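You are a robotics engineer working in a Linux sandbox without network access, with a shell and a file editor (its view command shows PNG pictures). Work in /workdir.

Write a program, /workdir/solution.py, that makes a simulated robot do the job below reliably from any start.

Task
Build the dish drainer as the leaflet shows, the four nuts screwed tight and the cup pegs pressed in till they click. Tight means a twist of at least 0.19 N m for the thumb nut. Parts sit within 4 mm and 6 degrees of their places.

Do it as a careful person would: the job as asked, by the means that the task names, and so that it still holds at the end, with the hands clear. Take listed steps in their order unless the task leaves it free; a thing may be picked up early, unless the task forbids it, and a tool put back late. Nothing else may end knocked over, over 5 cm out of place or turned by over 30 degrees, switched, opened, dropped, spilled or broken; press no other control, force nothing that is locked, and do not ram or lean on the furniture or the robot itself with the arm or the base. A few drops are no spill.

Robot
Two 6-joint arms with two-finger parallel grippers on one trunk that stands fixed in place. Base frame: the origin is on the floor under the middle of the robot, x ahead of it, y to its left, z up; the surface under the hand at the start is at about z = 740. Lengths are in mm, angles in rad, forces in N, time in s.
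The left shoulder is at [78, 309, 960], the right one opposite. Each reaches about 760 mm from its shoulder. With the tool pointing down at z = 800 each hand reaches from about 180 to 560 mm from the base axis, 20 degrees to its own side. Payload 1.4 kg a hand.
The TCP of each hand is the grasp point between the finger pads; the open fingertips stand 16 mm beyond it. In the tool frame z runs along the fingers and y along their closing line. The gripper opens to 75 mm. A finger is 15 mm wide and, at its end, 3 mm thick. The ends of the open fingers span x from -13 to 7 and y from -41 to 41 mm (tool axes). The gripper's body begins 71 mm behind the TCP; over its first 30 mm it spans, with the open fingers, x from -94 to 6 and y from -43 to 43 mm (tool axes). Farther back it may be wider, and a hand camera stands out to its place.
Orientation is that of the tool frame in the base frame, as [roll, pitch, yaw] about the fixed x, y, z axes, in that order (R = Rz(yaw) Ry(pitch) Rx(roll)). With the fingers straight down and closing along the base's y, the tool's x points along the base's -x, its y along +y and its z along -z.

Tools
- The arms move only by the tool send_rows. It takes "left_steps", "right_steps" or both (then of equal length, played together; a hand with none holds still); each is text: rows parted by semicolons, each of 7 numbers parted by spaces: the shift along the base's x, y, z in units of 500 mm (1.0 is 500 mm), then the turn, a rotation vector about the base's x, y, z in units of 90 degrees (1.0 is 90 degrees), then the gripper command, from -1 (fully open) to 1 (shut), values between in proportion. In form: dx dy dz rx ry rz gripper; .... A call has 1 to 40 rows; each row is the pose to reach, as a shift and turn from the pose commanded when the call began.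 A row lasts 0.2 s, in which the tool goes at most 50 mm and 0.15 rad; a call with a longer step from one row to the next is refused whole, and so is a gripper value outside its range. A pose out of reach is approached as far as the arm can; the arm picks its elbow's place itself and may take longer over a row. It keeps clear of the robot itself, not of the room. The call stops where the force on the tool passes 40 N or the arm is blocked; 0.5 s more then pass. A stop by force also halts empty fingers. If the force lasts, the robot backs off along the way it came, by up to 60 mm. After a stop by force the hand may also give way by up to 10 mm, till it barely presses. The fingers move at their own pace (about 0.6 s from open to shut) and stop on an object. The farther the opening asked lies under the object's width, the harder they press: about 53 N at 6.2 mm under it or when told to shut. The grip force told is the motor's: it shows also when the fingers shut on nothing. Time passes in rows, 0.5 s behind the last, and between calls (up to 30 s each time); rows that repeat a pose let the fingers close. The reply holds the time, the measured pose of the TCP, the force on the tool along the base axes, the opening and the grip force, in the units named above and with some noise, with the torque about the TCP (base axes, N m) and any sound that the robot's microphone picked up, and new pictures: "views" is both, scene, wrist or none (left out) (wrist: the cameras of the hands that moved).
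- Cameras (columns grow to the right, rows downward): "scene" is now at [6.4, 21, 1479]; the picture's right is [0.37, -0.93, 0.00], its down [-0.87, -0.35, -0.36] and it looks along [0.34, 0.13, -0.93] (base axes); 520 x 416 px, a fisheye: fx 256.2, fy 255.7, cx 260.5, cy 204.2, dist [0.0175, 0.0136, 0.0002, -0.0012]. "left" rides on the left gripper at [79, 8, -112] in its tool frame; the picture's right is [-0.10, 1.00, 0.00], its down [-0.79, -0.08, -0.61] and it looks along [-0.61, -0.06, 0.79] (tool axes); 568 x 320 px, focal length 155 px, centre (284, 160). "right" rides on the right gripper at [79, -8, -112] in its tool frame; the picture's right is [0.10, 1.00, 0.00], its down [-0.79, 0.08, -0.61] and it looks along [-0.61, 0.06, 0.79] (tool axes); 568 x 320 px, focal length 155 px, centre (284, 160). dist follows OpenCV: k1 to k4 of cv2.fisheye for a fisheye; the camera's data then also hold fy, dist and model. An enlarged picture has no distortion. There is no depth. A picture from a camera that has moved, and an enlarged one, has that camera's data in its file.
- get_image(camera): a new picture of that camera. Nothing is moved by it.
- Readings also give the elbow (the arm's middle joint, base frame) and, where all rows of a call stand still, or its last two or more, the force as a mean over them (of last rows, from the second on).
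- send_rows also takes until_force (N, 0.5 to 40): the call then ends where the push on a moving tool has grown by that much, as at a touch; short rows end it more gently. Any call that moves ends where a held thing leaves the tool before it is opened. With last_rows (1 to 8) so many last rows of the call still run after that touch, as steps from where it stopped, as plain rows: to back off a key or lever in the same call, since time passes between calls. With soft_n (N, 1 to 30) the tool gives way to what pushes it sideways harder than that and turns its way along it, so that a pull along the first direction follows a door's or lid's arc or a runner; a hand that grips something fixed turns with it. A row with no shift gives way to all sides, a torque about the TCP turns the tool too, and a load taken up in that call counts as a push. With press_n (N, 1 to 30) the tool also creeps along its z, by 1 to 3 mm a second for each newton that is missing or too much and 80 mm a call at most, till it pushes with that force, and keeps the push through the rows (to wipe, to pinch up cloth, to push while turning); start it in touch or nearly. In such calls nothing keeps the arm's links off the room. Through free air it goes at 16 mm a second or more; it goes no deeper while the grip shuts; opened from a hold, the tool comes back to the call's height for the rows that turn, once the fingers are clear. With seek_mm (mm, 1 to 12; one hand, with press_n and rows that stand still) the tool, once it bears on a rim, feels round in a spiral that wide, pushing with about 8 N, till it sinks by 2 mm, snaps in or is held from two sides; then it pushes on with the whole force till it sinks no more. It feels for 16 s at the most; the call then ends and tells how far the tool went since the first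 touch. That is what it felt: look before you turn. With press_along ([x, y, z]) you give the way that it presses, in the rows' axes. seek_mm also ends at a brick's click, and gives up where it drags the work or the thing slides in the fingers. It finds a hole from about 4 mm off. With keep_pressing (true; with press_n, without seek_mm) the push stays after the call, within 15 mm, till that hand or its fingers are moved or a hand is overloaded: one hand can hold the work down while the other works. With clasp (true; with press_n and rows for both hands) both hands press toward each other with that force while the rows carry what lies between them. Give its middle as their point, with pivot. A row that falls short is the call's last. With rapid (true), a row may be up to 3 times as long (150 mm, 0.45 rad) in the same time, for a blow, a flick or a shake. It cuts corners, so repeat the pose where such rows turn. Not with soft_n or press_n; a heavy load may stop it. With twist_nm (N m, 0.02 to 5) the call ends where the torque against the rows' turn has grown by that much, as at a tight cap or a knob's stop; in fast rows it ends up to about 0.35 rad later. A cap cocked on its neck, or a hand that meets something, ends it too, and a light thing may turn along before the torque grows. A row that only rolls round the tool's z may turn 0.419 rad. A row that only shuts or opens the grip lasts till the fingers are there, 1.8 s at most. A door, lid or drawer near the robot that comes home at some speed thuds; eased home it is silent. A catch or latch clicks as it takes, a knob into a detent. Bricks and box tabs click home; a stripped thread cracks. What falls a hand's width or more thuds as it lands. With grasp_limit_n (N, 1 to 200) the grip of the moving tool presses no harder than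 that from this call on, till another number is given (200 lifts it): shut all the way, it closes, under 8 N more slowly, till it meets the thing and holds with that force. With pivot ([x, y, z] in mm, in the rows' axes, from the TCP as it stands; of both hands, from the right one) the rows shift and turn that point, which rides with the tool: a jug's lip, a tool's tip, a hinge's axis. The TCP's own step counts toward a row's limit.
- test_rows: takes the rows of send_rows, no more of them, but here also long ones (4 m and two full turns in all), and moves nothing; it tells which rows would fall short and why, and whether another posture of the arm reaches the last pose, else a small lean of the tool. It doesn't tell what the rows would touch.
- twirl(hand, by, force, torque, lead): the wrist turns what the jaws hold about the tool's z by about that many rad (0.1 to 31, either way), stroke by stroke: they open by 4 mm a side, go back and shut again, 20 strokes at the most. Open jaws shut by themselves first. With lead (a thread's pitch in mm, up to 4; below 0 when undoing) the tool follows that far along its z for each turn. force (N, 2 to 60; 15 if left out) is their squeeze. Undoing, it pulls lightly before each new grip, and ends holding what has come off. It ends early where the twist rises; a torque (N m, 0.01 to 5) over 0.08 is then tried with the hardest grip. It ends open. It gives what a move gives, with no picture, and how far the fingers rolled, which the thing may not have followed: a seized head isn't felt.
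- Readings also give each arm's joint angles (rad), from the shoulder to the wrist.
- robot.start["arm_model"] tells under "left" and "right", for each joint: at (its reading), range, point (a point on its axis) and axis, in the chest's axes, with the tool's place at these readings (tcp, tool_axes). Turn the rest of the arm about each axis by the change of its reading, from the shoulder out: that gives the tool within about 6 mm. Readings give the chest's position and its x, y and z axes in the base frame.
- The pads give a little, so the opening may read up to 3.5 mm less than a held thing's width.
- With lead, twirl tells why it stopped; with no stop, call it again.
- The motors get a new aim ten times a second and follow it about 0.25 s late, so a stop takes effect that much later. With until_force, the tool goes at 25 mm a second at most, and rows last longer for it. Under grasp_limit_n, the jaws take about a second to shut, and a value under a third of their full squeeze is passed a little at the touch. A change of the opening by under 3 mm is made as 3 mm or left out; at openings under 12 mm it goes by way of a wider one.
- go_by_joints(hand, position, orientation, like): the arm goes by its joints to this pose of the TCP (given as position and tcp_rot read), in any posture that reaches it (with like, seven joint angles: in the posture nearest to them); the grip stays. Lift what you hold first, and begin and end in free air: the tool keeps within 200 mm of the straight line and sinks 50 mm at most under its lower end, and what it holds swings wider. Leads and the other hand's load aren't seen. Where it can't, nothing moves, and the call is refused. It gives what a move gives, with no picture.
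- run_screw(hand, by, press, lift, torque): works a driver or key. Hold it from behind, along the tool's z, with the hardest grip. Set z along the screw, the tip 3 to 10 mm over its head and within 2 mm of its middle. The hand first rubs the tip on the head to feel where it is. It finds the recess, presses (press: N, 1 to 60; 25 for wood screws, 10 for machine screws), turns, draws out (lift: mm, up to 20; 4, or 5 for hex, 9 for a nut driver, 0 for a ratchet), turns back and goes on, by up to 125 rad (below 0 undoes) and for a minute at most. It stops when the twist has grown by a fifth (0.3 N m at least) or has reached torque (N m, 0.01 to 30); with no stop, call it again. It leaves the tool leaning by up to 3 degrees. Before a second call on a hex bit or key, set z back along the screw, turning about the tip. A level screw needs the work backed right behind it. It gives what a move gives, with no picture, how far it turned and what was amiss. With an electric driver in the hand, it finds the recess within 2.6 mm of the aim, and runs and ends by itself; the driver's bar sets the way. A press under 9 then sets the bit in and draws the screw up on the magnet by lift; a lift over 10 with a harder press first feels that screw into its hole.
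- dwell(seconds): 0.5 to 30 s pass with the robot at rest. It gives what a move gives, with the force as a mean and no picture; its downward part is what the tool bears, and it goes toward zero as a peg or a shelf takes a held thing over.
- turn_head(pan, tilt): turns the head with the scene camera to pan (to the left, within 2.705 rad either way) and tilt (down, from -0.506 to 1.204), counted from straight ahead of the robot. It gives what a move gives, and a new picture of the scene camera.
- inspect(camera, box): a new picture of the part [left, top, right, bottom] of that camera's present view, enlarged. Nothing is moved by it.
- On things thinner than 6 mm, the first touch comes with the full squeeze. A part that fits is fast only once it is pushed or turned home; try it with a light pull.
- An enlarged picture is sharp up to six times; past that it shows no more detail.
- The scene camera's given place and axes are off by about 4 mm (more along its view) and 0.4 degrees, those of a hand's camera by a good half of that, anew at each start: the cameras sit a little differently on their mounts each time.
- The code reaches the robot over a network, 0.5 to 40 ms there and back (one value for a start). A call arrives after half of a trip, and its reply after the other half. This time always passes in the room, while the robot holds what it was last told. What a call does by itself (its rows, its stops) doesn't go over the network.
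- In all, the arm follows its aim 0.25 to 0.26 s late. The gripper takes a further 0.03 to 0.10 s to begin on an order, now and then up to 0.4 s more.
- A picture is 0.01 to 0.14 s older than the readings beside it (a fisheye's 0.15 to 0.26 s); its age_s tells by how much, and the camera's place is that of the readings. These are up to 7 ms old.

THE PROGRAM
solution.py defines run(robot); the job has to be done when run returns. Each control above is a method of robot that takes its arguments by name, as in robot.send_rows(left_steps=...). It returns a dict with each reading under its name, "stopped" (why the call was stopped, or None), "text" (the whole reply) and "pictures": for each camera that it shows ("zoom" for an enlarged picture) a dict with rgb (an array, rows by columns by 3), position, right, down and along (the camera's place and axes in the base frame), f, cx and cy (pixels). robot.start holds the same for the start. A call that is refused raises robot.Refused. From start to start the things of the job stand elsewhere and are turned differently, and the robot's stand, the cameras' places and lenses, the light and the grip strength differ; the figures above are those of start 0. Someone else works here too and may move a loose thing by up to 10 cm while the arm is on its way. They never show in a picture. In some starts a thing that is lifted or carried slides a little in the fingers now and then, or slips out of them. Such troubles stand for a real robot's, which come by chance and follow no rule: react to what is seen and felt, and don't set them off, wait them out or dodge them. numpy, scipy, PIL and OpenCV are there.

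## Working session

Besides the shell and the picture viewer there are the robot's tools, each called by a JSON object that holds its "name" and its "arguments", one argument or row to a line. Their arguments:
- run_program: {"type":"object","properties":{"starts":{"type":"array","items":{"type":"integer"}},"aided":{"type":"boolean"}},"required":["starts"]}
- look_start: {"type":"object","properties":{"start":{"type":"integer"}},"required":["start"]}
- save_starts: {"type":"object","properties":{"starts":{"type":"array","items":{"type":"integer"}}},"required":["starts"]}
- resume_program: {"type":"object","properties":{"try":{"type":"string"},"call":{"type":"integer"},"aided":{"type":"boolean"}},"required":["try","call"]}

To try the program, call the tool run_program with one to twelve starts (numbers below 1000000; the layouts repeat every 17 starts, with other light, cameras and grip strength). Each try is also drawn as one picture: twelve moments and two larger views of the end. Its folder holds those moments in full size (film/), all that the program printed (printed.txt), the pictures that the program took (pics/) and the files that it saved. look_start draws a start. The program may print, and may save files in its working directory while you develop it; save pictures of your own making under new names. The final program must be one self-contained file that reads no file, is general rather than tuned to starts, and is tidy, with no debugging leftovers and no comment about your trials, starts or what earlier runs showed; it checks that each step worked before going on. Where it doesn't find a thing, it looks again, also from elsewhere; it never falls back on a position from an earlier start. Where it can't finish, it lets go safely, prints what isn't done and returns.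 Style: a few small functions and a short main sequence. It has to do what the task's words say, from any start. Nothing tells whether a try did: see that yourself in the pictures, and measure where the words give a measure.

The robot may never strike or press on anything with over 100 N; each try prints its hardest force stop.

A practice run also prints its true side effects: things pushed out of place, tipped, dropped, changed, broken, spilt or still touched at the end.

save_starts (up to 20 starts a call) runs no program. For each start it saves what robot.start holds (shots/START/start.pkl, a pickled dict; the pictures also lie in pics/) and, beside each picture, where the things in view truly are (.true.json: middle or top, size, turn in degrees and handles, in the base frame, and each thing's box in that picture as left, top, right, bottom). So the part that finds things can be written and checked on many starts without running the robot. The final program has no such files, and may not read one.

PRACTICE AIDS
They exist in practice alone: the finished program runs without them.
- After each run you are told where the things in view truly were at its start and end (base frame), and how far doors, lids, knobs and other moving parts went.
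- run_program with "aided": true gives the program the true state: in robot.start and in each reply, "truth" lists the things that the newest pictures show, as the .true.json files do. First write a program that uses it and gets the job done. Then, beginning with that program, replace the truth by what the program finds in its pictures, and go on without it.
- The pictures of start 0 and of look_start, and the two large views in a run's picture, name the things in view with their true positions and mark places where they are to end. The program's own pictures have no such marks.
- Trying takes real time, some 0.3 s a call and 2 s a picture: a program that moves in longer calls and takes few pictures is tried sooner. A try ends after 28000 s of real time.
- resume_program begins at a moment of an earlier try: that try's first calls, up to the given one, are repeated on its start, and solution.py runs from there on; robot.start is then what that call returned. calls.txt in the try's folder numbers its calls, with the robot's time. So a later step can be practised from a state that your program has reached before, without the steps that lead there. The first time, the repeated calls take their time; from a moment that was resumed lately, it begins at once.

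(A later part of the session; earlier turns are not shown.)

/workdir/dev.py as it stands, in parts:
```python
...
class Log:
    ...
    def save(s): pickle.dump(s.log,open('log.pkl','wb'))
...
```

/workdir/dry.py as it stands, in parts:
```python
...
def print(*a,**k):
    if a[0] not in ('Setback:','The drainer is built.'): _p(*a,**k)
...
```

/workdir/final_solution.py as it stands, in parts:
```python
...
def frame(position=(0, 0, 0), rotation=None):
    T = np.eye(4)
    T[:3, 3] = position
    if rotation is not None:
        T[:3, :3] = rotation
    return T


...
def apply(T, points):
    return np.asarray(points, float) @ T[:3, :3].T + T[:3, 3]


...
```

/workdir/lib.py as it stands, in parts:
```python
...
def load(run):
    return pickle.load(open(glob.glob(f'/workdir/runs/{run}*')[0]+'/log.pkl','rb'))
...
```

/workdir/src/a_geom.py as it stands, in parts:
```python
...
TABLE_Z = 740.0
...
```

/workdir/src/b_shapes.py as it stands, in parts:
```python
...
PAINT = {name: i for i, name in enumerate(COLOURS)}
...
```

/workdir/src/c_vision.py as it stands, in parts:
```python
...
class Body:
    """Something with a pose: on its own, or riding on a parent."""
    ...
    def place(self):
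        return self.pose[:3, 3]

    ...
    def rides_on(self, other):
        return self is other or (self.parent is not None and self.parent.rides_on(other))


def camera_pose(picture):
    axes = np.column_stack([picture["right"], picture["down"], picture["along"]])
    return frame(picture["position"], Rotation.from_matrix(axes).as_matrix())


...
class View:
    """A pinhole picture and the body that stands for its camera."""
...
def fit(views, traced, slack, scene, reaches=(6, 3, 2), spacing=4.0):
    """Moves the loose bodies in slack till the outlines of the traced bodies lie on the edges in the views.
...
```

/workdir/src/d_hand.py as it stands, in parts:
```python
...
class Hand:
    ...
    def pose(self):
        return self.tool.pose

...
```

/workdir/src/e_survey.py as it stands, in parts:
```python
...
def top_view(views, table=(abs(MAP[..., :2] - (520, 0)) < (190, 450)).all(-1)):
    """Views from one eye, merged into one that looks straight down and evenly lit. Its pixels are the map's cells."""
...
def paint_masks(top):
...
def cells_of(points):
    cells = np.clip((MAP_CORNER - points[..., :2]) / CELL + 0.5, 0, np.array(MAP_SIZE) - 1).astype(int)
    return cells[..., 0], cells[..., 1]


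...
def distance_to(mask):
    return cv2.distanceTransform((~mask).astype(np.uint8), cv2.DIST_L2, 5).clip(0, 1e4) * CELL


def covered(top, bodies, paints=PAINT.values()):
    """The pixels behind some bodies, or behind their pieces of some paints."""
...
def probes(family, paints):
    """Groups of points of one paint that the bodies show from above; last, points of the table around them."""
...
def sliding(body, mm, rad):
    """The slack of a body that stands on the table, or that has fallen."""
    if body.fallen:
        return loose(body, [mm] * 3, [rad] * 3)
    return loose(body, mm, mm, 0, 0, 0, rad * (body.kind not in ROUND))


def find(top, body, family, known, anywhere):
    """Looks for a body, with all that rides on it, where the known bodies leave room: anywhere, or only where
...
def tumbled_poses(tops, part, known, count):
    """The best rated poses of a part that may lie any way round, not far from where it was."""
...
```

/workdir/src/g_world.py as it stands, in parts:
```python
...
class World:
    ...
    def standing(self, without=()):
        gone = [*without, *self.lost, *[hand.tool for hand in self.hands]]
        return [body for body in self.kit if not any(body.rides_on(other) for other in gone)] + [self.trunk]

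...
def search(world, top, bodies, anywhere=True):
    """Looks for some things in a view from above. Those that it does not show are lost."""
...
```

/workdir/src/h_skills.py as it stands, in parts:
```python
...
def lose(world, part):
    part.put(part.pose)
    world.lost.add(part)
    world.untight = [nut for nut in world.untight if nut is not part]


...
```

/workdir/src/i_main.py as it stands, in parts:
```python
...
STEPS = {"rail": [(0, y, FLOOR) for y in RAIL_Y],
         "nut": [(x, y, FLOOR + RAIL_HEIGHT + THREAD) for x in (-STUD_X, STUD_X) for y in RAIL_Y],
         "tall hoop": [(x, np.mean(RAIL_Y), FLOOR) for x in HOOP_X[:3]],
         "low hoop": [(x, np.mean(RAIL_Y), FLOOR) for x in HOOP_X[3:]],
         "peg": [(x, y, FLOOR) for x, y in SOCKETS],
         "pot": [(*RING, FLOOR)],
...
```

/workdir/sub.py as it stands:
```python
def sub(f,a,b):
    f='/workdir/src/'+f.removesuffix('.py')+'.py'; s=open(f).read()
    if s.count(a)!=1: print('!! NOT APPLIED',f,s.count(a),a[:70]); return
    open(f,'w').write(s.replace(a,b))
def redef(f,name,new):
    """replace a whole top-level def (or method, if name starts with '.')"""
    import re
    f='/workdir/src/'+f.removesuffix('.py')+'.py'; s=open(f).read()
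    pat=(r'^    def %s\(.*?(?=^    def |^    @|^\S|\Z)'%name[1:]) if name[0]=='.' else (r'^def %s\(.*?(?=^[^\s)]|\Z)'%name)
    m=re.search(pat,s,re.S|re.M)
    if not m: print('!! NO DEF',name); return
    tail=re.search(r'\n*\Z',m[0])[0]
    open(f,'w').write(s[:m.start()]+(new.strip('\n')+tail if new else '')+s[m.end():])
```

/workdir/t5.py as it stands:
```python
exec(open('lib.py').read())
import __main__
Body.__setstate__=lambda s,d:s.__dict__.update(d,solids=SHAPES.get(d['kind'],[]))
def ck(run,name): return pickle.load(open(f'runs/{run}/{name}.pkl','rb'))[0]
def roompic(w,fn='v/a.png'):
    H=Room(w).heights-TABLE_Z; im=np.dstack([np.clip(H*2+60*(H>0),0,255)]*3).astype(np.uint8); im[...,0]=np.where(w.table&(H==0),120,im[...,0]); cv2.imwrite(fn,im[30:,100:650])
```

```bash
cd /workdir; ls runs/071_start238/film | tail -4; for s in $(seq 238 249); do echo "== $s snaps $(grep -c -E "HEARD.*(snap|click)" runs/071_start$s/debug.txt) other: $(grep -h HEARD runs/071_start$s/debug.txt | grep -v -E "snap|click" | cut -c1-90 | sort | uniq -c | tr '\n' ';')"; grep -h -E "SETBACK|STOPPED|SHORT|RESYNC|Traceback|HOOKED" runs/071_start$s/debug.txt | sed -E "s/\['<lambda>', //" | cut -c1-150 | uniq | head -12; done; python - <<'EOF'
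import glob,cv2,numpy as np
f=sorted(glob.glob('/workdir/runs/071_start238/film/*')); print([(x.split('/')[-1],cv2.imread(x).shape) for x in f[-3:]])
EOF
```

```text
08_1858s.png
09_2484s.png
10_2902s.png
11_3322s.png
== 238 snaps 3 other: 
SETBACK the rail is not where it was 'build', 'do_step', 'add_next', '<genexpr>', 'add_part', 'carry', 'take', 'approach', 'g', 'look_at'] 219
SETBACK the nut is not where it was 'build', 'do_step', 'add_next', '<genexpr>', 'add_part', 'carry', 'take', 'approach', 'g', 'look_at'] 880
== 239 snaps 3 other: 
== 240 snaps 3 other: 
== 241 snaps 3 other: 
SETBACK the rail is not where it was 'build', 'do_step', 'add_next', '<genexpr>', 'add_part', 'carry', 'take', 'approach', 'g', 'look_at'] 222
SETBACK the rail is not where it was 'build', 'do_step', 'add_next', '<genexpr>', 'add_part', 'carry', 'take', 'approach', 'g', 'look_at'] 247
== 242 snaps 3 other: 
== 243 snaps 3 other: 
== 244 snaps 3 other: 
SETBACK the rail is not where it was 'build', 'do_step', 'add_next', '<genexpr>', 'add_part', 'carry', 'take', 'approach', 'g', 'look_at'] 252
SETBACK the rail is not where it was 'build', 'do_step', 'add_next', '<genexpr>', 'add_part', 'carry', 'take', 'approach', 'g', 'look_at'] 272
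STOPPED stopped in row 7 (right hand): the held thing left the tool; the commanded pose is now the measured one
SETBACK the low hoop is not in the right hand 'build', 'do_step', 'add_next', '<genexpr>', 'add_part', 'carry', 'take', 'go', 'slide', 'glide', '_logg
SETBACK no low hoop is to be found 'build', 'do_step', 'add_next'] 1312
SETBACK no low hoop is to be found 'build', 'do_step', 'add_next'] 1392
SETBACK no low hoop is to be found 'build', 'do_step', 'add_next'] 1515
SETBACK no hand can bring a low hoop to its place 'build', 'do_step', 'add_next'] 1583
SETBACK no low hoop is to be found 'build', 'do_step', 'add_next'] 1673
SETBACK no low hoop is to be found 'build', 'do_step', 'add_next'] 1714
SETBACK no low hoop is to be found 'build', 'do_step', 'add_next'] 1751
SETBACK no low hoop is to be found 'build', 'do_step', 'add_next'] 1788
== 245 snaps 3 other: 
== 246 snaps 3 other: 
SETBACK the pot is not where it was 'build', 'do_step', 'slide_aside', 'carry', 'take', 'approach', 'g', 'look_at'] 110
SETBACK the rail is not where it was 'build', 'do_step', 'add_next', '<genexpr>', 'add_part', 'carry', 'take', 'approach', 'g', 'look_at'] 295
== 247 snaps 3 other: 
== 248 snaps 3 other: 
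== 249 snaps 3 other: 
SETBACK the rail is not where it was 'build', 'do_step', 'add_next', '<genexpr>', 'add_part', 'carry', 'take', 'approach', 'g', 'look_at'] 219
SETBACK the low hoop does not come away cleanly 'build', 'do_step', 'add_next', '<genexpr>', 'add_part', 'carry', 'take'] 1489
[('09_2484s.png', (400, 640, 3)), ('10_2902s.png', (400, 640, 3)), ('11_3322s.png', (400, 640, 3))]
```

```bash
cd /workdir && cat > ends.py <<'EOF'
import sys,glob,cv2,numpy as np
ds=sorted(glob.glob(f'/workdir/runs/{sys.argv[1]}_start*'))
print(cv2.imread(ds[0]+'/film.png').shape)
EOF
python ends.py 071; grep -v -E "^  (look|TRUE|miss|lower|stroke|turns|there|slide|bear|press)|^   \[s" runs/071_start244/debug.txt | sed -n '/CHECKPOINT low_hoop /,/CHECKPOINT peg /p' | grep -v -E "^check (base|nut|rail|peg holder|hoop holder|pot|divider)" | cut -c1-150 | head -70
```

```text
(1000, 1280, 3)
CHECKPOINT low_hoop 1203
shift [0. 0. 0.] base inf
CHECKPOINT low_hoop3 1203
plan low hoop 0.1 right [ 362.1 -261.   745. ] [85.  38.   8.8]
  lifted low hoop 11.2 [-1.7 -0.1 -1.2] 0.9
  seated 0 0 [ 0.1 -0.2  0.4 -0.4 -0.2  2.3]
CHECKPOINT low_hoop2 1252
plan low hoop 0.0 right [ 319.2 -262.6  744.8] [51.  38.   8.8]
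STOPPED stopped in row 7 (right hand): the held thing left the tool; the commanded pose is now the measured one
SETBACK the low hoop is not in the right hand ['<lambda>', 'build', 'do_step', 'add_next', '<genexpr>', 'add_part', 'carry', 'take', 'go', 'slide', 'g
find hoop holder 0.27 [ 416.  -254.8  740. ]
fallen low hoop 0.88 [ 279.2 -267.3  786.6] tilt 1 []
find hoop holder 0.17 [ 427.5 -253.7  740. ]
CHECKPOINT low_hoop 1312
shift [0. 0. 0.] base inf
CHECKPOINT low_hoop2 1312
SETBACK no low hoop is to be found ['<lambda>', 'build', 'do_step', 'add_next'] 1312
find hoop holder 0.18 [ 385.2 -257.3  740. ]
find hoop holder 0.09 [ 383.8 -254.2  740. ]
find hoop holder 0.09 [ 418.9 -251.8  740. ]
find hoop holder 0.1 [ 317.4 -228.2  740. ]
find hoop holder 0.0 [ 416.  -254.8  740. ]
find hoop holder 0.11 [ 386.7 -258.2  740. ]
find hoop holder 0.04 [ 461.2 -157.7  740. ]
find hoop holder 0.26 [ 464.3 -253.2  740. ]
fallen low hoop 0.71 [ 321.8 -264.   783.4] tilt 1 []
find hoop holder 0.14 [ 385.7 -257.3  740. ]
CHECKPOINT low_hoop 1392
shift [0. 0. 0.] base inf
CHECKPOINT low_hoop2 1392
SETBACK no low hoop is to be found ['<lambda>', 'build', 'do_step', 'add_next'] 1392
find hoop holder 0.18 [ 385.2 -257.3  740. ]
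find hoop holder 0.12 [ 382.  -255.5  740. ]
find hoop holder 0.05 [ 343.6 -160.3  740. ]
find hoop holder 0.09 [ 371.3 -279.9  740. ]
find hoop holder 0.03 [221.6 353.2 740. ]
find hoop holder 0.17 [ 426.4 -252.5  740. ]
find hoop holder 0.02 [ 785. -208.  740.]
find hoop holder 0.12 [ 422.2 -254.8  740. ]
find hoop holder 0.0 [ 464.3 -253.2  740. ]
find hoop holder 0.01 [ 556.1 -515.   740. ]
find hoop holder 0.01 [793.3 175.1 740. ]
find hoop holder 0.08 [ 402.3 -207.7  740. ]
find hoop holder 0.02 [ 736.5 -152.3  740. ]
fallen low hoop 0.96 [ 280.  -268.9  789.3] tilt 0 []
find hoop holder 0.14 [ 385.7 -257.3  740. ]
CHECKPOINT low_hoop 1515
shift [0. 0. 0.] base inf
CHECKPOINT low_hoop2 1515
SETBACK no low hoop is to be found ['<lambda>', 'build', 'do_step', 'add_next'] 1515
find hoop holder 0.17 [ 427.4 -253.7  740. ]
find hoop holder 0.09 [ 384.8 -593.8  740. ]
find hoop holder 0.05 [ 276.8 -179.4  740. ]
find hoop holder 0.08 [ 290.3 -233.5  740. ]
find hoop holder 0.03 [223.9 357.  740. ]
find hoop holder 0.23 [ 415.8 -253.3  740. ]
fallen low hoop 0.79 [ 278.7 -268.7  790.6] tilt 1 []
find hoop holder 0.18 [ 427.5 -253.7  740. ]
CHECKPOINT low_hoop 1583
shift [0. 0. 0.] base inf
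CHECKPOINT low_hoop2 1583
plan low hoop inf None [ 279.6 -268.8  747.2] [17.  38.   8.8]
SETBACK no hand can bring a low hoop to its place ['<lambda>', 'build', 'do_step', 'add_next'] 1583
find hoop holder 0.26 [ 375.  -257.6  740. ]
fallen low hoop 0.68 [ 319.9 -264.6  788. ] tilt 1 []
find hoop holder 0.23 [ 415.8 -257.   740. ]
CHECKPOINT low_hoop 1619
shift [0. 0. 0.] base inf
CHECKPOINT low_hoop2 1619
plan low hoop 0.9 right [ 311.1 -262.2  745. ] [51.  38.   8.8]
```

View /workdir/runs/071_start244/film.png

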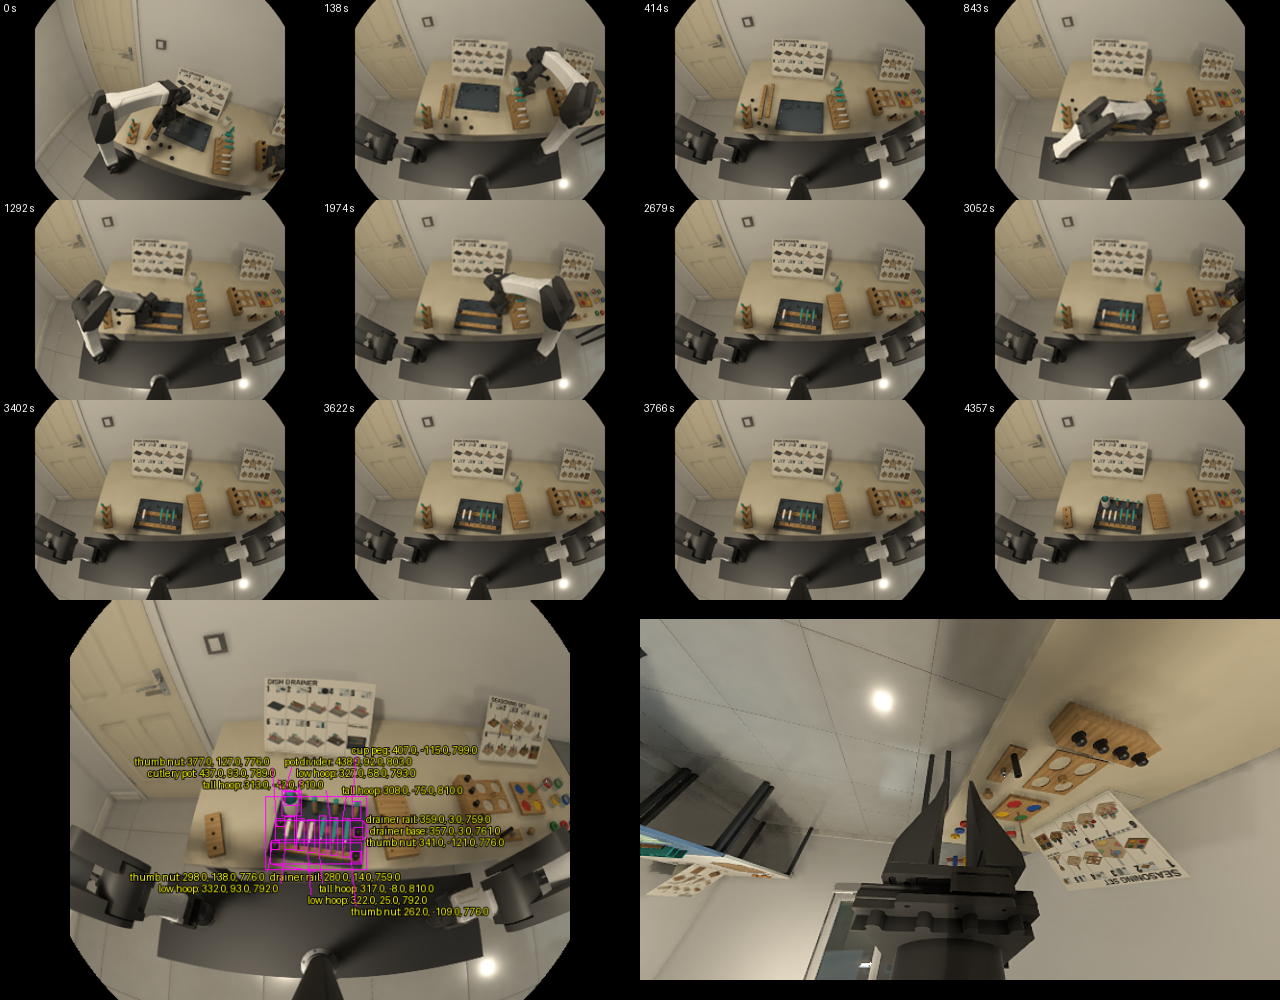

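```bash
cd /workdir && cat src/e_survey.py | sed -n 1,150p
```

```text
# ---------------------------------------------------------------- finding things on the table

CELL, MAP_CORNER, MAP_SIZE = 2.0, np.array([1000.0, 750.0]), (450, 750)
MAP = np.dstack([*(MAP_CORNER[:, None, None] - CELL * np.indices(MAP_SIZE)), np.full(MAP_SIZE, TABLE_Z)])


def blur(image, mm):
    return cv2.GaussianBlur(image.astype(np.float32), (0, 0), mm / CELL)


def top_view(views, table=(abs(MAP[..., :2] - (520, 0)) < (190, 450)).all(-1)):
    """Views from one eye, merged into one that looks straight down and evenly lit. Its pixels are the map's cells."""
    rgb, best = np.zeros(MAP.shape, np.float32), np.zeros(MAP_SIZE)
    for view in views:
        pixels, depth = view.project(MAP)
        inside = np.minimum(pixels, view.size - 1 - pixels).min(-1) * (depth > 0)
        better = inside > best
        rgb[better], best[better] = view.sample(pixels)[better], inside[better]
    tints = tint(rgb)
    tints -= np.median(tints[(best > 0) & table if best[table].any() else best >= best.max() / 2], axis=0)
    plain = (norm(tints[..., 1:]) < 0.2) & (tints[..., 0] > -0.6) & (best > 0)
    tints -= blur(tints * plain[..., None], 60) / (blur(plain, 60)[..., None] + 0.02)
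    tints[best == 0] = 0
    rgb = np.exp((tints + PAINT_TINT[PAINT["table"]]) @ np.linalg.inv(TINT).T) - 12
    eye = views[0].camera.place
    cy, cx = (MAP_CORNER - eye[:2]) / CELL + 0.5
    camera = Body("camera", frame(eye, [[0, -1, 0], [-1, 0, 0], [0, 0, -1]]))
    return View({"rgb": rgb.clip(0, 255).astype(np.uint8), "f": (eye[2] - TABLE_Z) / CELL, "cx": cx, "cy": cy}, camera)


def paint_masks(top):
    bright, warm, green = np.moveaxis(tint(top.rgb) - PAINT_TINT[PAINT["table"]], -1, 0)
    grey = (abs(warm + 0.15) < 0.3) & (abs(green) < 0.25)
    ridge, dent = [cv2.morphologyEx(bright, kind, np.ones((9, 9), np.uint8)) for kind in (cv2.MORPH_TOPHAT, cv2.MORPH_BLACKHAT)]
    masks = {"teal": (warm < -0.8) & (green > 0.4), "wood": warm > 0.3,
             "tray": (warm < -0.3) & (green < 0.3) & (bright < -0.2), "black": grey & (bright < -0.7),
             "white": grey & (ridge > 0.1) & (bright > -0.1), "shade": grey & (bright < -0.1),
             "pit": (bright < -0.7) & (dent > 0.15), "table": (abs(warm) < 0.2) & (abs(green) < 0.2) & (bright > -0.7)}
    return {PAINT[name]: mask for name, mask in {**masks, "chalk": masks["white"]}.items()}


def cells_of(points):
    cells = np.clip((MAP_CORNER - points[..., :2]) / CELL + 0.5, 0, np.array(MAP_SIZE) - 1).astype(int)
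    return cells[..., 0], cells[..., 1]


def fill(image, pixels, value):
    cv2.fillConvexPoly(image, cv2.convexHull((pixels.clip(-3000, 3000) * 16).astype(np.int32)), value, shift=4)


def distance_to(mask):
    return cv2.distanceTransform((~mask).astype(np.uint8), cv2.DIST_L2, 5).clip(0, 1e4) * CELL


def covered(top, bodies, paints=PAINT.values()):
    """The pixels behind some bodies, or behind their pieces of some paints."""
    mask = np.zeros(MAP_SIZE, np.uint8)
    for body in bodies:
        for solid in body.solids:
            pixels, depth = top.project(apply(body.pose, solid.corners))
            if depth.min() > 1 and solid.paint in paints:
                fill(mask, pixels, 1)
    return mask > 0


def extent(bodies):
    return np.vstack([apply(body.pose, solid.corners) for body in bodies for solid in body.solids])


def probes(family, paints):
    """Groups of points of one paint that the bodies show from above; last, points of the table around them."""
    points = extent(family)
    x, y = np.linspace(points.min(0) - 14, points.max(0) + 14, 90).T[:2]
    eye = np.array([x.mean(), y.mean(), 20000])
    rays = unit(corners(x, y, [TABLE_Z]) - eye)
    depth, paint = cast(family, eye, rays)
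    hits = eye + rays * np.minimum(depth, eye[2] - TABLE_Z)[:, None]
    clear = ndimage.distance_transform_edt((depth > 9e4).reshape(90, 90), (x[1] - x[0], y[1] - y[0])).ravel()
    wanted = (clear == 0) | (abs(clear - 12) < 4)
    groups = [(p, hits[wanted & (paint == p) & ((hits[:, 2] > TABLE_Z + 60) == high)]) for p in paints for high in (True, False)]
    return [(p, np.random.default_rng(0).permutation(points)[:32]) for p, points in groups if len(points)]


def paint_score(top, masks, groups, turn, shifts):
    """How well the probes lie on pixels of their paints, once turned and then shifted in each of some ways."""
    eye, shares = top.camera.place, []
    for paint, points in groups:
        points = points @ turn.T - eye
        cells = cells_of(eye[:2] + (shifts[:, None, :2] + points[:, :2]) * (TABLE_Z - eye[2]) / points[:, 2:])
        shares.append(masks[paint][cells].mean(1))
    return np.mean(shares[:-1], 0) * (0.4 + 0.6 * shares[-1])


def likely_moves(top, masks, groups, count):
    """The moves over the table that lay the probes best on their paints."""
    paint, points = groups[0]
    anchor, middle = points[norm(points - points.mean(0)).argmin()], groups[-1][1].mean(0)
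    places = top.at_height(np.random.default_rng(0).permutation(np.argwhere(masks[paint] == 1))[:2500, ::-1], anchor[2])
    turns = [rz(yaw) for yaw in np.radians(np.arange(0, 360, 5))]
    score = np.array([paint_score(top, masks, groups, R, places - R @ anchor) for R in turns])
    middles, moves = np.array([places + R @ (middle - anchor) for R in turns]), []
    score[(np.minimum(*[norm(middles - shoulder(hand)) for hand in SIDE]) > 850) | (abs(middles[..., 1]) > 660)] = 0
    while len(moves) < count and score.max(initial=0) > 0.3:
        i, j = np.unravel_index(score.argmax(), score.shape)
        moves.append(frame(places[j] - turns[i] @ anchor, turns[i]))
        score[norm(middles - middles[i, j]) < 20] = 0
    return moves


def sliding(body, mm, rad):
    """The slack of a body that stands on the table, or that has fallen."""
    if body.fallen:
        return loose(body, [mm] * 3, [rad] * 3)
    return loose(body, mm, mm, 0, 0, 0, rad * (body.kind not in ROUND))


def find(top, body, family, known, anywhere):
    """Looks for a body, with all that rides on it, where the known bodies leave room: anywhere, or only where
    it was. Returns how well it fits."""
    hidden = distance_to(covered(top, known)) < 3
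    masks = {paint: np.where(hidden, 0.6, mask) for paint, mask in paint_masks(top).items()}
    trials, scene = [(0.0, body.local)], known + family
    start = body.local = on_table(0, 0) if anywhere else body.local
    groups = probes(family, masks)
    yaws = {"base": (0, 180), "divider": (0, 36, 72, 108, 144)}.get(body.kind, (0,))
    for move, yaw in itertools.product(likely_moves(top, masks, groups, 6), yaws) if anywhere else [(np.eye(4), 0)]:
        body.local = move @ start @ frame(rotation=rz(np.radians(yaw)))
        turn = 0 if body.kind in ROUND else (0.06, 7)
        best_nudge(top, family, body, lattice((12, 9), (12, 9), 0, 0, 0, turn), scene, spacing=3)
        share, _ = fit([top], family, [sliding(body, 8, 0.3)], scene, (3, 2, 2), 2)
        done = body.local @ inv(start)
        score = paint_score(top, masks, groups, done[:3, :3], done[None, :3, 3])[0]
        trials.append((score * np.mean(list(share.values())), body.local))
    quality, body.local = max(trials, key=lambda trial: trial[0])
    return quality


def unexplained(top, known):
    """The pixels that show neither bare table nor a known body, nor the edge of a nut's shadow."""
    masks, bright = paint_masks(top), tint(top.rgb)[..., 0]
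    busy = (abs(bright - blur(bright, 4)) > 0.1) | masks[PAINT["wood"]] | masks[PAINT["teal"]]
    busy &= distance_to(covered(top, known)) > 14
    patches, nuts = ndimage.label(busy, np.ones((3, 3)))[0], [b for b in known if b.kind == "nut" and b.parent is None]
    return busy & np.isin(patches, patches[distance_to(covered(top, nuts)) > 40])


def clutter_heights(top, busy):
    """How high something unknown may stand on each cell. The largest such thing ahead is the leaflet, which leans back."""
    solid = distance_to(distance_to(busy) > 45) > 45
    solid, wall = distance_to(distance_to(~solid) > 14) < 16, MAP[..., 0] > 900
```

```bash
cd /workdir && grep -h -E "(check|find) hoop holder" runs/071_start244/debug.txt | grep check | tr '\n' ';' | cut -c1-1500; echo; for f in runs/06[5-8]_start*/debug.txt runs/071*/debug.txt; do a=$(grep -h -E "check hoop holder" $f | awk '{print $4}' | tr '\n' ' '); [ -n "$a" ] && echo "${f:5:12} $(grep -h -m1 'find hoop holder' $f | awk '{print $4}'): $a"; done | cut -c1-110 | tail -32; grep -n -A14 "SETBACK the low hoop is not in" runs/071_start244/debug.txt | cut -c1-100
```

```text
check hoop holder 0.54 [ 384.8 -256.7  740. ];check hoop holder 0.54 [ 384.8 -256.7  740. ];check hoop holder 0.14 [ 385.6 -257.2  740. ];check hoop holder 0.11 [ 427.5 -253.7  740. ];check hoop holder 0.1 [ 469.5 -250.2  740. ];check hoop holder 0.12 [ 427.5 -253.7  740. ];check hoop holder 0.16 [ 385.7 -257.2  740. ];check hoop holder 0.37 [ 427.4 -253.8  740. ];check hoop holder 0.37 [ 427.4 -253.9  740. ];check hoop holder 0.37 [ 427.4 -253.9  740. ];check hoop holder 0.37 [ 427.4 -253.8  740. ];check hoop holder 0.37 [ 427.4 -253.9  740. ];check hoop holder 0.37 [ 427.4 -253.9  740. ];check hoop holder 0.37 [ 427.4 -253.9  740. ];check hoop holder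 0.38 [ 427.4 -253.9  740. ];

065_start191 0.49: 0.39 0.38 
065_start193 0.53: 0.55 0.53 0.55 0.54 0.54 0.54 0.53 
065_start194 0.54: 0.55 0.55 0.55 
065_start196 0.44: 0.42 0.42 0.42 0.42 0.4 0.41 0.41 0.4 0.4 0.4 0.41 
065_start198 0.52: 0.6 
065_start200 0.4: 0.42 0.42 0.43 0.43 0.41 0.43 
065_start201 0.51: 0.53 0.53 0.52 0.53 0.53 0.52 
065_start202 0.47: 0.47 0.47 
065_start203 0.62: 0.55 0.56 0.59 0.59 0.5 0.38 0.3 0.34 
066_start193 : 0.54 0.55 0.53 0.55 0.55 0.53 0.54 0.53 0.54 0.55 
067_start205 0.48: 0.46 0.45 
067_start207 0.52: 0.53 0.53 
067_start209 0.5: 0.47 0.48 0.48 0.48 
067_start212 0.5: 0.53 0.51 0.51 0.52 0.72 
067_start216 0.5: 0.53 0.53 0.52 0.51 0.51 0.5 
067_start217 0.44: 0.47 
067_start218 0.45: 0.4 0.45 0.72 0.72 0.72 0.72 0.72 0.72 0.72 0.72 0.72 0.72 0.72 0.72 0.72 
067_start220 0.55: 0.58 0.64 0.66 0.66 0.66 0.66 0.66 0.65 0.65 
068_start223 0.48: 0.46 0.46 
068_start226 0.51: 0.44 0.44 
068_start228 0.52: 0.5 
068_start229 0.49: 0.51 0.76 
068_start230 0.5: 0.55 
068_start232 0.5: 0.5 0.55 
068_start235 0.49: 0.46 0.48 
068_start236 0.44: 0.43 0.46 0.44 0.45 
068_start237 0.56: 0.51 0.51 
071_start238 0.51: 0.46 0.46 
071_start241 0.51: 0.53 0.53 
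071_start244 0.53: 0.54 0.54 0.14 0.11 0.1 0.12 0.16 0.37 0.37 0.37 0.37 0.37 0.37 0.37 0.38 
071_start246 0.49: 0.52 0.5 
071_start249 0.46: 0.4 0.45 
516:SETBACK the low hoop is not in the right hand ['<lambda>', 'build', 'do_step', 'add_next', '<gen
517-check base 0.66 [358.7   3.4 740. ]
518-check hoop holder 0.14 [ 385.6 -257.2  740. ]
519-check peg holder 0.68 [337.6 361.8 740. ]
520-check divider 0.92 [ 580.4 -295.4  740. ]
521-check pot 0.66 [ 666.6 -258.6  740. ]
522-find hoop holder 0.27 [ 416.  -254.8  740. ]
523-   [s122 c1286]
524-fallen low hoop 0.88 [ 279.2 -267.3  786.6] tilt 1 []
525-   [s123 c1301]
526-check base 0.66 [358.7   3.4 740. ]
527-check hoop holder 0.11 [ 427.5 -253.7  740. ]
528-check peg holder 0.69 [337.6 361.8 740. ]
529-check divider 0.89 [ 580.4 -295.4  740. ]
530-check pot 0.66 [ 666.6 -258.6  740. ]
```

```bash
cd /workdir && python - <<'EOF'
import cv2,numpy as np
ims=[cv2.imread(f'runs/071_start244/s{n:03d}.jpg') for n in (122,)]
print(ims[0].shape)
im=ims[0][230:400,440:600]
cv2.imwrite('v/a.png',cv2.resize(im,None,fx=4,fy=4,interpolation=cv2.INTER_CUBIC))
EOF
sed -n '/^def holder/,/^def /p;/HOLDER_SEATS =/p' src/b_shapes.py; grep -n "hoop holder" src/*.py | cut -c1-220; ls runs/071_start244/pics | wc -l
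```

```text
(450, 750, 3)
HOLDER_SEATS = [(42 * (i - 2.5), 0, 5) for i in range(6)]
src/b_shapes.py:152:          "hoop holder": hoop_holder_shape(), "peg holder": peg_holder_shape(),
src/f_plan.py:17:HEAVY, SLIDE, ASTRAY, OVERHANG = 6.0, 9.5, 38.0, {"base": 36, "hoop holder": 90}
src/g_world.py:9:        kinds = ["base", "hoop holder", "peg holder", "rail", "rail", "divider", "pot"] + ["nut"] * 4
1500
```

View /workdir/v/a.png

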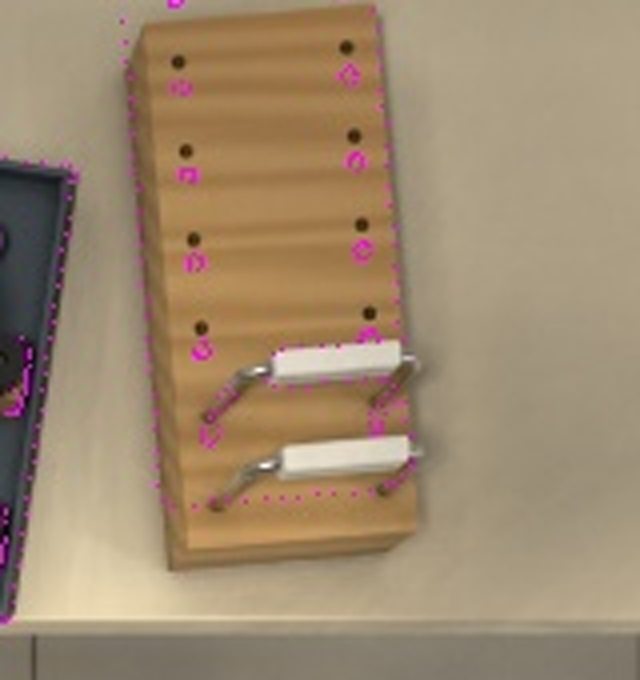

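```bash
cd /workdir && ls runs/071_start244/pics | tail -3; ls runs/071_start244/*.pkl | tr '\n' ' '; sed -n '/^def hoop_holder_shape/,/^def /p' src/b_shapes.py; sed -n '/^def hoop_shape/,/^def /p' src/b_shapes.py; cat lib.py | head -40; sed -n '/^def fit/,$p' src/c_vision.py
```

```text
997_zoom.png
998_zoom.json
998_zoom.png
runs/071_start244/divider.pkl runs/071_start244/divider0.pkl runs/071_start244/divider1.pkl runs/071_start244/end.pkl runs/071_start244/jlog.pkl runs/071_start244/looks.pkl runs/071_start244/low_hoop.pkl runs/071_start244/low_hoop0.pkl runs/071_start244/low_hoop1.pkl runs/071_start244/low_hoop2.pkl runs/071_start244/low_hoop3.pkl runs/071_start244/nut.pkl runs/071_start244/nut0.pkl runs/071_start244/nut0s.pkl runs/071_start244/nut1.pkl runs/071_start244/nut1s.pkl runs/071_start244/nut2.pkl runs/071_start244/nut2s.pkl runs/071_start244/nut3.pkl runs/071_start244/nut3s.pkl runs/071_start244/nut4.pkl runs/071_start244/peg.pkl runs/071_start244/peg0.pkl runs/071_start244/peg1.pkl runs/071_start244/peg2.pkl runs/071_start244/peg3.pkl runs/071_start244/pot.pkl runs/071_start244/pot0.pkl runs/071_start244/pot1.pkl runs/071_start244/rail.pkl runs/071_start244/rail0.pkl runs/071_start244/rail1.pkl runs/071_start244/rail2.pkl runs/071_start244/tall_hoop.pkl runs/071_start244/tall_hoop0.pkl runs/071_start244/tall_hoop1.pkl runs/071_start244/tall_hoop2.pkl runs/071_start244/tall_hoop3.pkl def hoop_holder_shape():
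    holes = [spot(x, s * HOOP_SPAN / 2, HOLDER_TOP, 3.4, traced=5) for x, _, _ in HOLDER_SEATS for s in (-1, 1)]
    return [Solid(corners((-125, 125), (-55, 55), (0, HOLDER_TOP)), "wood")] + holes


def peg_holder_shape():
def hoop_shape(height, paint):
    solids, wire = [Solid(rounded_box((-6, 6), (-27.6, 27.6), (height - 13, height), 2), paint)], height - 6.5
    for s in (-1, 1):
        y = s * HOOP_SPAN / 2
        bend = [(0, y, wire - 10), (0, y - s * 3, wire - 3), (0, y - s * 10, wire), (0, y - s * 13, wire)]
        solids.append(Solid(rod((0, y, 0), bend[0], 2.5), "steel"))
        solids += [Solid(rod(a, b, 2.5, 6), "steel", False) for a, b in zip(bend, bend[1:])]
    return solids


def peg_shape():
import glob, pickle, os
for _f in sorted(glob.glob('/workdir/src/[a-z]_*.py')):
    exec(compile(open(_f).read(),_f,'exec'))
from PIL import Image
np.set_printoptions(precision=2,suppress=True,linewidth=170)
def load(run):
    return pickle.load(open(glob.glob(f'/workdir/runs/{run}*')[0]+'/log.pkl','rb'))
def readpose(r,h): return frame(r[h+'_position'],Rotation.from_euler('xyz',r[h+'_tcp_rot']).as_matrix())
def overlay(view,bodies,scene=None,scale=2,allo=False,edges=None):
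    im=cv2.resize(view.rgb,None,fx=scale,fy=scale,interpolation=cv2.INTER_CUBIC)
    def dots(px,col):
        for p in px:
            x,y=((p+0.5)*scale-0.5).round().astype(int)
            if 0<=x<im.shape[1] and 0<=y<im.shape[0]: im[y,x]=col; 
    for b in bodies:
        if allo:
            for s in b.solids:
                old=s.traced; s.traced=True
            P,_,_=outline(b,view,2.0); px,d=view.project(P); dots(px[d>20],(255,0,255))
        else:
            e=Edges(b,view,scene or bodies,1.5); dots(e.pixels(),(255,0,255))
    return im
def grid(ims,cols,out):
    h=max(i.shape[0] for i in ims);w=max(i.shape[1] for i in ims)
    M=np.zeros((h*((len(ims)+cols-1)//cols),w*cols,3),np.uint8)
    for k,i in enumerate(ims): M[(k//cols)*h:(k//cols)*h+i.shape[0],(k%cols)*w:(k%cols)*w+i.shape[1]]=i
    Image.fromarray(M).save(out)
def hand_bodies(T,opening):
    tool=Body('palm',T)
    return [tool,Body('finger+',frame((0,opening/2,0)),tool),Body('finger-',frame((0,-opening/2,0)),tool)]
def truth_scene(things):
    out=[]
    for t in things:
        k={'drainer base':'base','drainer rail':'rail','cutlery pot':'pot','pot divider':'divider','thumb nut':'nut','cup peg':'peg'}.get(t['name'],t['name'])
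        out.append(Body(k,frame((*t['centre'][:2],t['foot_top_z'][0]),rz(np.radians(t['yaw'])))))
    return out
import sys, json
def debug(*a,**k): pass
def snap(*a,**k): pass
for _c in (Body,Solid,Hand,World): setattr(sys.modules['__main__'],_c.__name__,_c)
def fit(views, traced, slack, scene, reaches=(6, 3, 2), spacing=4.0):
    """Moves the loose bodies in slack till the outlines of the traced bodies lie on the edges in the views.
    Each outline may also be a little too wide or narrow. Returns the share of each that was found,
    and how firmly the pictures fix the first loose body."""
    free, believed, spreads = zip(*slack)
    stiffness = 1 / np.maximum(np.concatenate([*spreads, [0.25] * len(traced)]), 1e-6) ** 2
    for reach in reaches:
        edges = [Edges(body, view, scene, spacing) for view in views for body in traced]
        spans = [round(reach * np.sqrt(max(e.per_mm.sum() / (len(e.points) + 1), 1))) for e in edges]
        for e, span in zip(edges, spans):
            e.match(span)
        spans = np.repeat(spans, [len(e.points) for e in edges])
        good = np.concatenate([e.good for e in edges])
        rough = np.concatenate([0.5 + 0.15 * e.per_mm for e in edges])
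        for width in np.maximum(spans * np.array([[0.6], [0.4], [0.25], [0.15]]), rough):
            miss = np.concatenate([e.misses() for e in edges])
            J = np.vstack([np.column_stack([e.slopes(b) for b in free] + [e.per_mm * (e.body is b) for b in traced])
                           for e in edges])
            weighted = J.T * (good * 0.12 / rough ** 2 / (1 + (miss / width) ** 2) ** 2)
            pull = np.concatenate([gap(body.local, T) for body, T in zip(free, believed)] + [np.zeros(len(traced))])
            step = np.linalg.solve(weighted @ J + np.diag(stiffness), weighted @ miss + stiffness * pull)
            for body, part in zip(free, step[:-len(traced)].reshape(-1, 6)):
                body.local = nudged(body.local, part)
    share = {}
    for body in traced:
        hits = np.concatenate([e.good & (abs(e.misses()) < 1 + 0.5 * e.per_mm) for e in edges if e.body is body])
        share[body] = hits.sum() / max(len(hits), 8)
    return share, (weighted @ J)[:6, :6]


def support(view, body, pose, scene):
    """The share of a body's outline that a view shows, if the body is taken to be at about that pose."""
    trial = Body(body.kind, pose)
    return fit([view], [trial], [loose(trial, SNUG)], [trial if b is body else b for b in scene], (2,), 2)[0][trial]
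```

```bash
cd /workdir && ls runs/071_start244/pics | sort -n | sed -n '1p;$p' ; ls runs/071_start244/pics | sort -n | grep -E "^1(27[5-9]|28[0-7])_" | tr '\n' ' '; cat runs/071_start244/calls.txt | sed -n 1272,1290p | cut -c1-110; cat runs/071_start244/pics/998_zoom.json | head -c 600
```

```text
000_left.json
2264_zoom.png
1276_right.json 1276_right.png 1277_zoom.json 1277_zoom.png 1285_right.json 1285_right.png 1286_zoom.json 1286_zoom.png 1272 2596.2 s send_rows
1273 2597.3 s send_rows
1274 2599.8 s send_rows
1275 2608.7 s send_rows
1276 2609.9 s send_rows
1277 2612.4 s send_rows
1278 2613.4 s turn_head
1279 2613.4 s inspect
1280 2613.4 s inspect
1281 2613.4 s inspect
1282 2613.5 s inspect
1283 2613.5 s inspect
1284 2613.5 s inspect
1285 2613.5 s inspect
1286 2613.5 s inspect
1287 2623.3 s send_rows
1288 2631.9 s send_rows
1289 2636.2 s send_rows
1290 2637.7 s send_rows
{"position": [302.3, -159.8, 931.7], "right": [-0.7314, 0.6815, 0.0249], "down": [0.6076, 0.6345, 0.4778], "along": [0.3099, 0.3646, -0.8781], "f": 937.5, "cx": 278.0, "cy": 229.4, "age_s": 0.023}
```

```bash
cd /workdir && python - <<'EOF'
import glob,json,re
fs=sorted(glob.glob('runs/071_start244/pics/*_scene.png'),key=lambda f:int(re.findall(r'(\d+)_scene',f)[0]))
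print([int(re.findall(r'(\d+)_scene',f)[0]) for f in fs])
EOF
ls runs/071_start244/pics/*.png | sed 's/.*\///' | sort -n | tail -3; grep -c . runs/071_start244/calls.txt; grep -n turn_head runs/071_start244/calls.txt | cut -d' ' -f1 | cut -d: -f2| tr '\n' ' '
```

```text
[0, 9, 293, 314, 1346, 1372, 1383, 1453, 1464, 1578, 1589, 1646, 1657, 1682, 1750, 1777, 1788, 1814, 1825, 1851, 1862, 1888]
2259_zoom.png
2263_right.png
2264_zoom.png
2198
7 259 279 1278 1304 1315 1384 1395 1507 1518 1575 1586 1611 1679 1706 1717 1743 1754 1780 1791 1817 
```

```bash
cd /workdir && cat > t10.py <<'EOF'
exec(open('t5.py').read())
import json
def pic(run,n):
    f=glob.glob(f'runs/{run}/pics/{n:03d}_*.png')[0]; j=json.load(open(f[:-3]+'json')); j['rgb']=np.array(Image.open(f).convert('RGB')); return j
def head_top(run,n,w):
    ps=[pic(run,k) for k in range(n+1,n+9)]
    return top_view([View(p,Body('camera',camera_pose(p),w.head)) for p in ps])
if __name__=='__main__':
    w=ck('071_start244','low_hoop3'); top=head_top('071_start244',1346,w)
    H=w.holders[0]; hoops=sorted([b for b in w.kit if b.parent is H],key=lambda b:b.place[0])
    print([(b.kind,b.place) for b in hoops])
    for keep in ([0],[0,1],[]):
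        fam=[H]+[hoops[i] for i in keep]; known=[b for b in w.standing() if not b.rides_on(H)]
        hidden = distance_to(covered(top, known)) < 3
        masks = {paint: np.where(hidden, 0.6, mask) for paint, mask in paint_masks(top).items()}
        g=probes(fam,masks); names={v:k for k,v in PAINT.items()}
        eye=top.camera.place
        print(keep,[(names[p],len(P),round(masks[p][cells_of(eye[:2]+(P-eye)[:,:2]*(TABLE_Z-eye[2])/(P-eye)[:,2:])].mean(),2)) for p,P in g])
        T=H.local; q=find(top,H,fam,known,False); print('  q',q,H.place, fit([top],fam,[sliding(H,8,.3)],known+fam,(2,),2)[0].values()); H.local=T
    im=np.hstack([top.rgb[230:400,440:600]]+[np.dstack([paint_masks(top)[PAINT[n]][230:400,440:600]*255]*3).astype(np.uint8) for n in ('white','wood','pit')])
    Image.fromarray(cv2.resize(im,None,fx=2,fy=2)).save('v/a.png')
EOF
python t10.py
```

```text
[('low hoop', array([ 278.46, -268.37,  744.98])), ('low hoop', array([ 320.23, -264.8 ,  744.98])), ('low hoop', array([ 362.06, -261.  ,  744.99]))]
[0] [('wood', 32, np.float64(0.97)), ('table', 32, np.float64(0.56)), ('chalk', 32, np.float64(0.47))]
  q 0.21671333262671943 [ 385.61 -257.26  740.  ] dict_values([np.float64(0.8735632183908046), np.float64(0.01639344262295082)])
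[0, 1] [('wood', 32, np.float64(0.94)), ('table', 32, np.float64(0.56)), ('chalk', 32, np.float64(0.78))]
  q 0.2804169480036849 [ 385.39 -257.25  740.  ] dict_values([np.float64(0.9209876543209876), np.float64(0.01639344262295082), np.float64(0.6031746031746031)])
[] [('wood', 32, np.float64(0.94)), ('table', 32, np.float64(0.56))]
  q 0.6099123225982533 [ 385.53 -257.25  740.  ] dict_values([np.float64(0.8668122270742358)])
```

View /workdir/v/a.png

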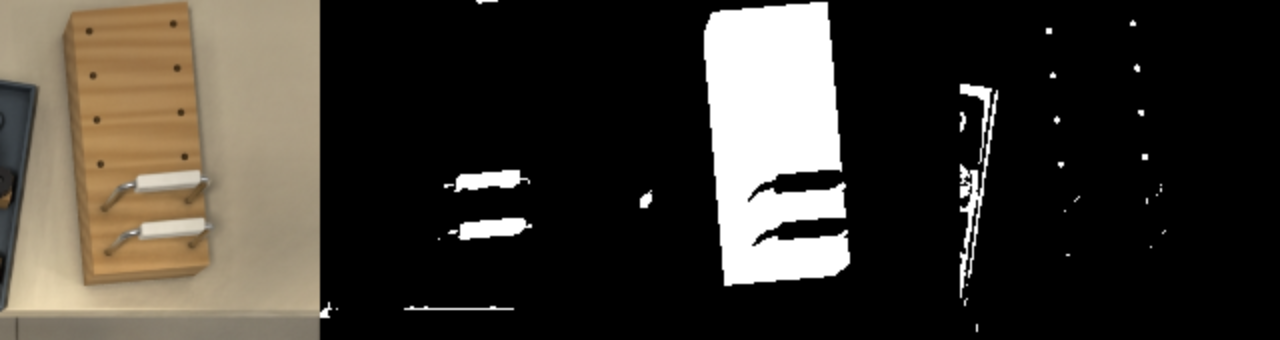

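```bash
cd /workdir && cat > e1.py <<'EOF'
exec(open('sub.py').read())
sub('e_survey','''        trials.append((score * np.mean(list(share.values())), body.local))
''','''        trials.append((score * max(np.mean(list(share.values())), 0 if anywhere else share[body]), body.local))
''')
sub('e_survey','''    it was. Returns how well it fits."""''','''    it was, and there its own outline will do. Returns how well it fits."""''')
EOF
python e1.py; cat > t11.py <<'EOF'
exec(open('t10.py').read().split("if __name__")[0])
def debug(*a,**k): print(*a)
w=ck('071_start244','low_hoop3'); top=head_top('071_start244',1346,w)
H=w.holders[0]; hoops=sorted([b for b in w.kit if b.parent is H],key=lambda b:b.place[0])
hoops[2].parent,hoops[2].local=w.base,frame(STEPS['low hoop'][2]); lose(w,hoops[1])
search(w,top,[b for b in w.standing()[:-1] if b.parent is None],False)
part=hoops[1]; known=w.standing(); part.local=tumbled_poses([top],part,known,1)[0]; print(apply(part.pose,(0,0,43.5)),part.pose[:3,2])
EOF
python t11.py; grep -n "chalk" src/*.py | cut -c1-200
```

```text
check base 0.64 [358.51   3.43 740.  ]
check hoop holder 0.4 [ 385.6  -257.29  740.  ]
check peg holder 0.68 [337.6  361.76 740.  ]
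check divider 0.92 [ 580.38 -295.45  740.  ]
check pot 0.65 [ 666.59 -258.62  740.  ]
[ 318.59 -262.9   806.76] [-0.14  0.1   0.98]
src/b_shapes.py:5:           "black": (30, 30, 30), "robot": (55, 53, 52), "shade": (112, 108, 100), "chalk": (152, 149, 146)}
src/b_shapes.py:151:          "low hoop": hoop_shape(86, "chalk"), "peg": peg_shape(), "pot": pot_shape(), "divider": divider_shape(),
src/e_survey.py:39:    return {PAINT[name]: mask for name, mask in {**masks, "chalk": masks["white"]}.items()}
src/e_survey.py:166:    mask = {**paint_masks(top), PAINT["white"]: pale, PAINT["chalk"]: pale, PAINT["steel"]: thin > 0.15}[paint]
```

```bash
cd /workdir && grep -h -E "stroke" runs/071_start24[0-3]/debug.txt | tr ';' '\n' | grep -B0 -E "!" | awk '{print $3}' | sort -n | uniq -c | tr '\n' ';'; echo; for s in $(seq 238 249); do echo "$s: $(grep -h -o -E "stroke [-0-9.]+ [-0-9]+ !?;  look" runs/071_start$s/debug.txt | awk '{printf "%s/%s%s ", $2,$3,substr($4,1,1)}')  turns $(grep -h -o -E "turns [0-9.]+" runs/071_start$s/debug.txt | awk '{printf "%s ",$2}')"; done; grep -h "^lean" runs/071_start*/debug.txt | grep -c True; for s in $(seq 238 249); do grep -h "^lean" runs/071_start$s/debug.txt | tail -3 | awk '{printf "%s ",$NF}'; echo -n "| "; done
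```

```text
      1 -17;      1 -16;      1 -15;      2 -13;      1 -12;      3 -9;      1 -8;      3 -7;      1 -6;      1 -5;      2 -4;      2 -3;      2 -2;     16 ;      3 0;      1 1;      1 2;      1 3;      1 7;      1 8;
238: 20.0/6; 5.0/-9! 4.0/-11! 5.0/-2! 0.0/7!   turns 0.10 6.08 6.05 6.07 6.07 
239: 20.0/6; 3.0/-6! 9.0/-7! 4.0/7! 0.0/8!   turns 6.10 6.31 6.17 6.08 6.15 
240: 11.0/-9! 19.0/13; 13.0/-8! 11.0/-7! 5.0/1!   turns 6.13 6.10 6.16 6.18 6.10 
241: 4.0/0! 16.0/-3! 19.0/15; 2.0/-4! 20.0/5; 19.0/5; 4.0/7!   turns 6.13 6.10 6.04 6.08 5.65 5.93 6.04 
242: 7.0/-16! 4.0/3! 5.0/-15! 20.0/11; 5.0/-7!   turns 6.10 6.11 6.07 0.06 6.06 
243: 14.0/8! 13.0/-2! 19.0/18; 3.0/-4! 4.0/2!   turns 6.09 6.09 6.04 6.07 6.07 
244: 16.0/4! 20.0/9; 6.0/-5! 18.0/20; 6.0/-6! 3.0/2!   turns 6.10 6.11 6.19 6.09 6.10 6.08 
245: 15.0/-7! 11.0/-6! 4.0/1! 5.0/-12!   turns 6.20 6.18 6.06 6.07 
246: 19.0/10; 5.0/-3! -0.0/6! 18.0/13; 4.0/-17! 17.0/4!   turns 6.10 6.16 6.11 6.09 6.13 6.11 
247: 6.0/2! 19.0/2; 5.0/2! 19.0/4; 19.0/22; 0.0/5! 18.0/18; 7.0/-3!   turns 6.18 6.10 6.27 0.08 6.17 6.23 6.09 6.12 
248: 8.0/8! 3.0/-7! 9.0/-15! 5.0/0!   turns 6.08 6.18 6.16 6.15 
249: 0.0/4! 17.0/8! 4.0/-10! 20.0/0; 14.0/-8!   turns 6.13 6.09 6.15 0.06 6.14 
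13
False False False | False False False | False False False | False False False | False False False | False False False | False False False | False False False | False False False | False False False | False False False | False False False | 
```

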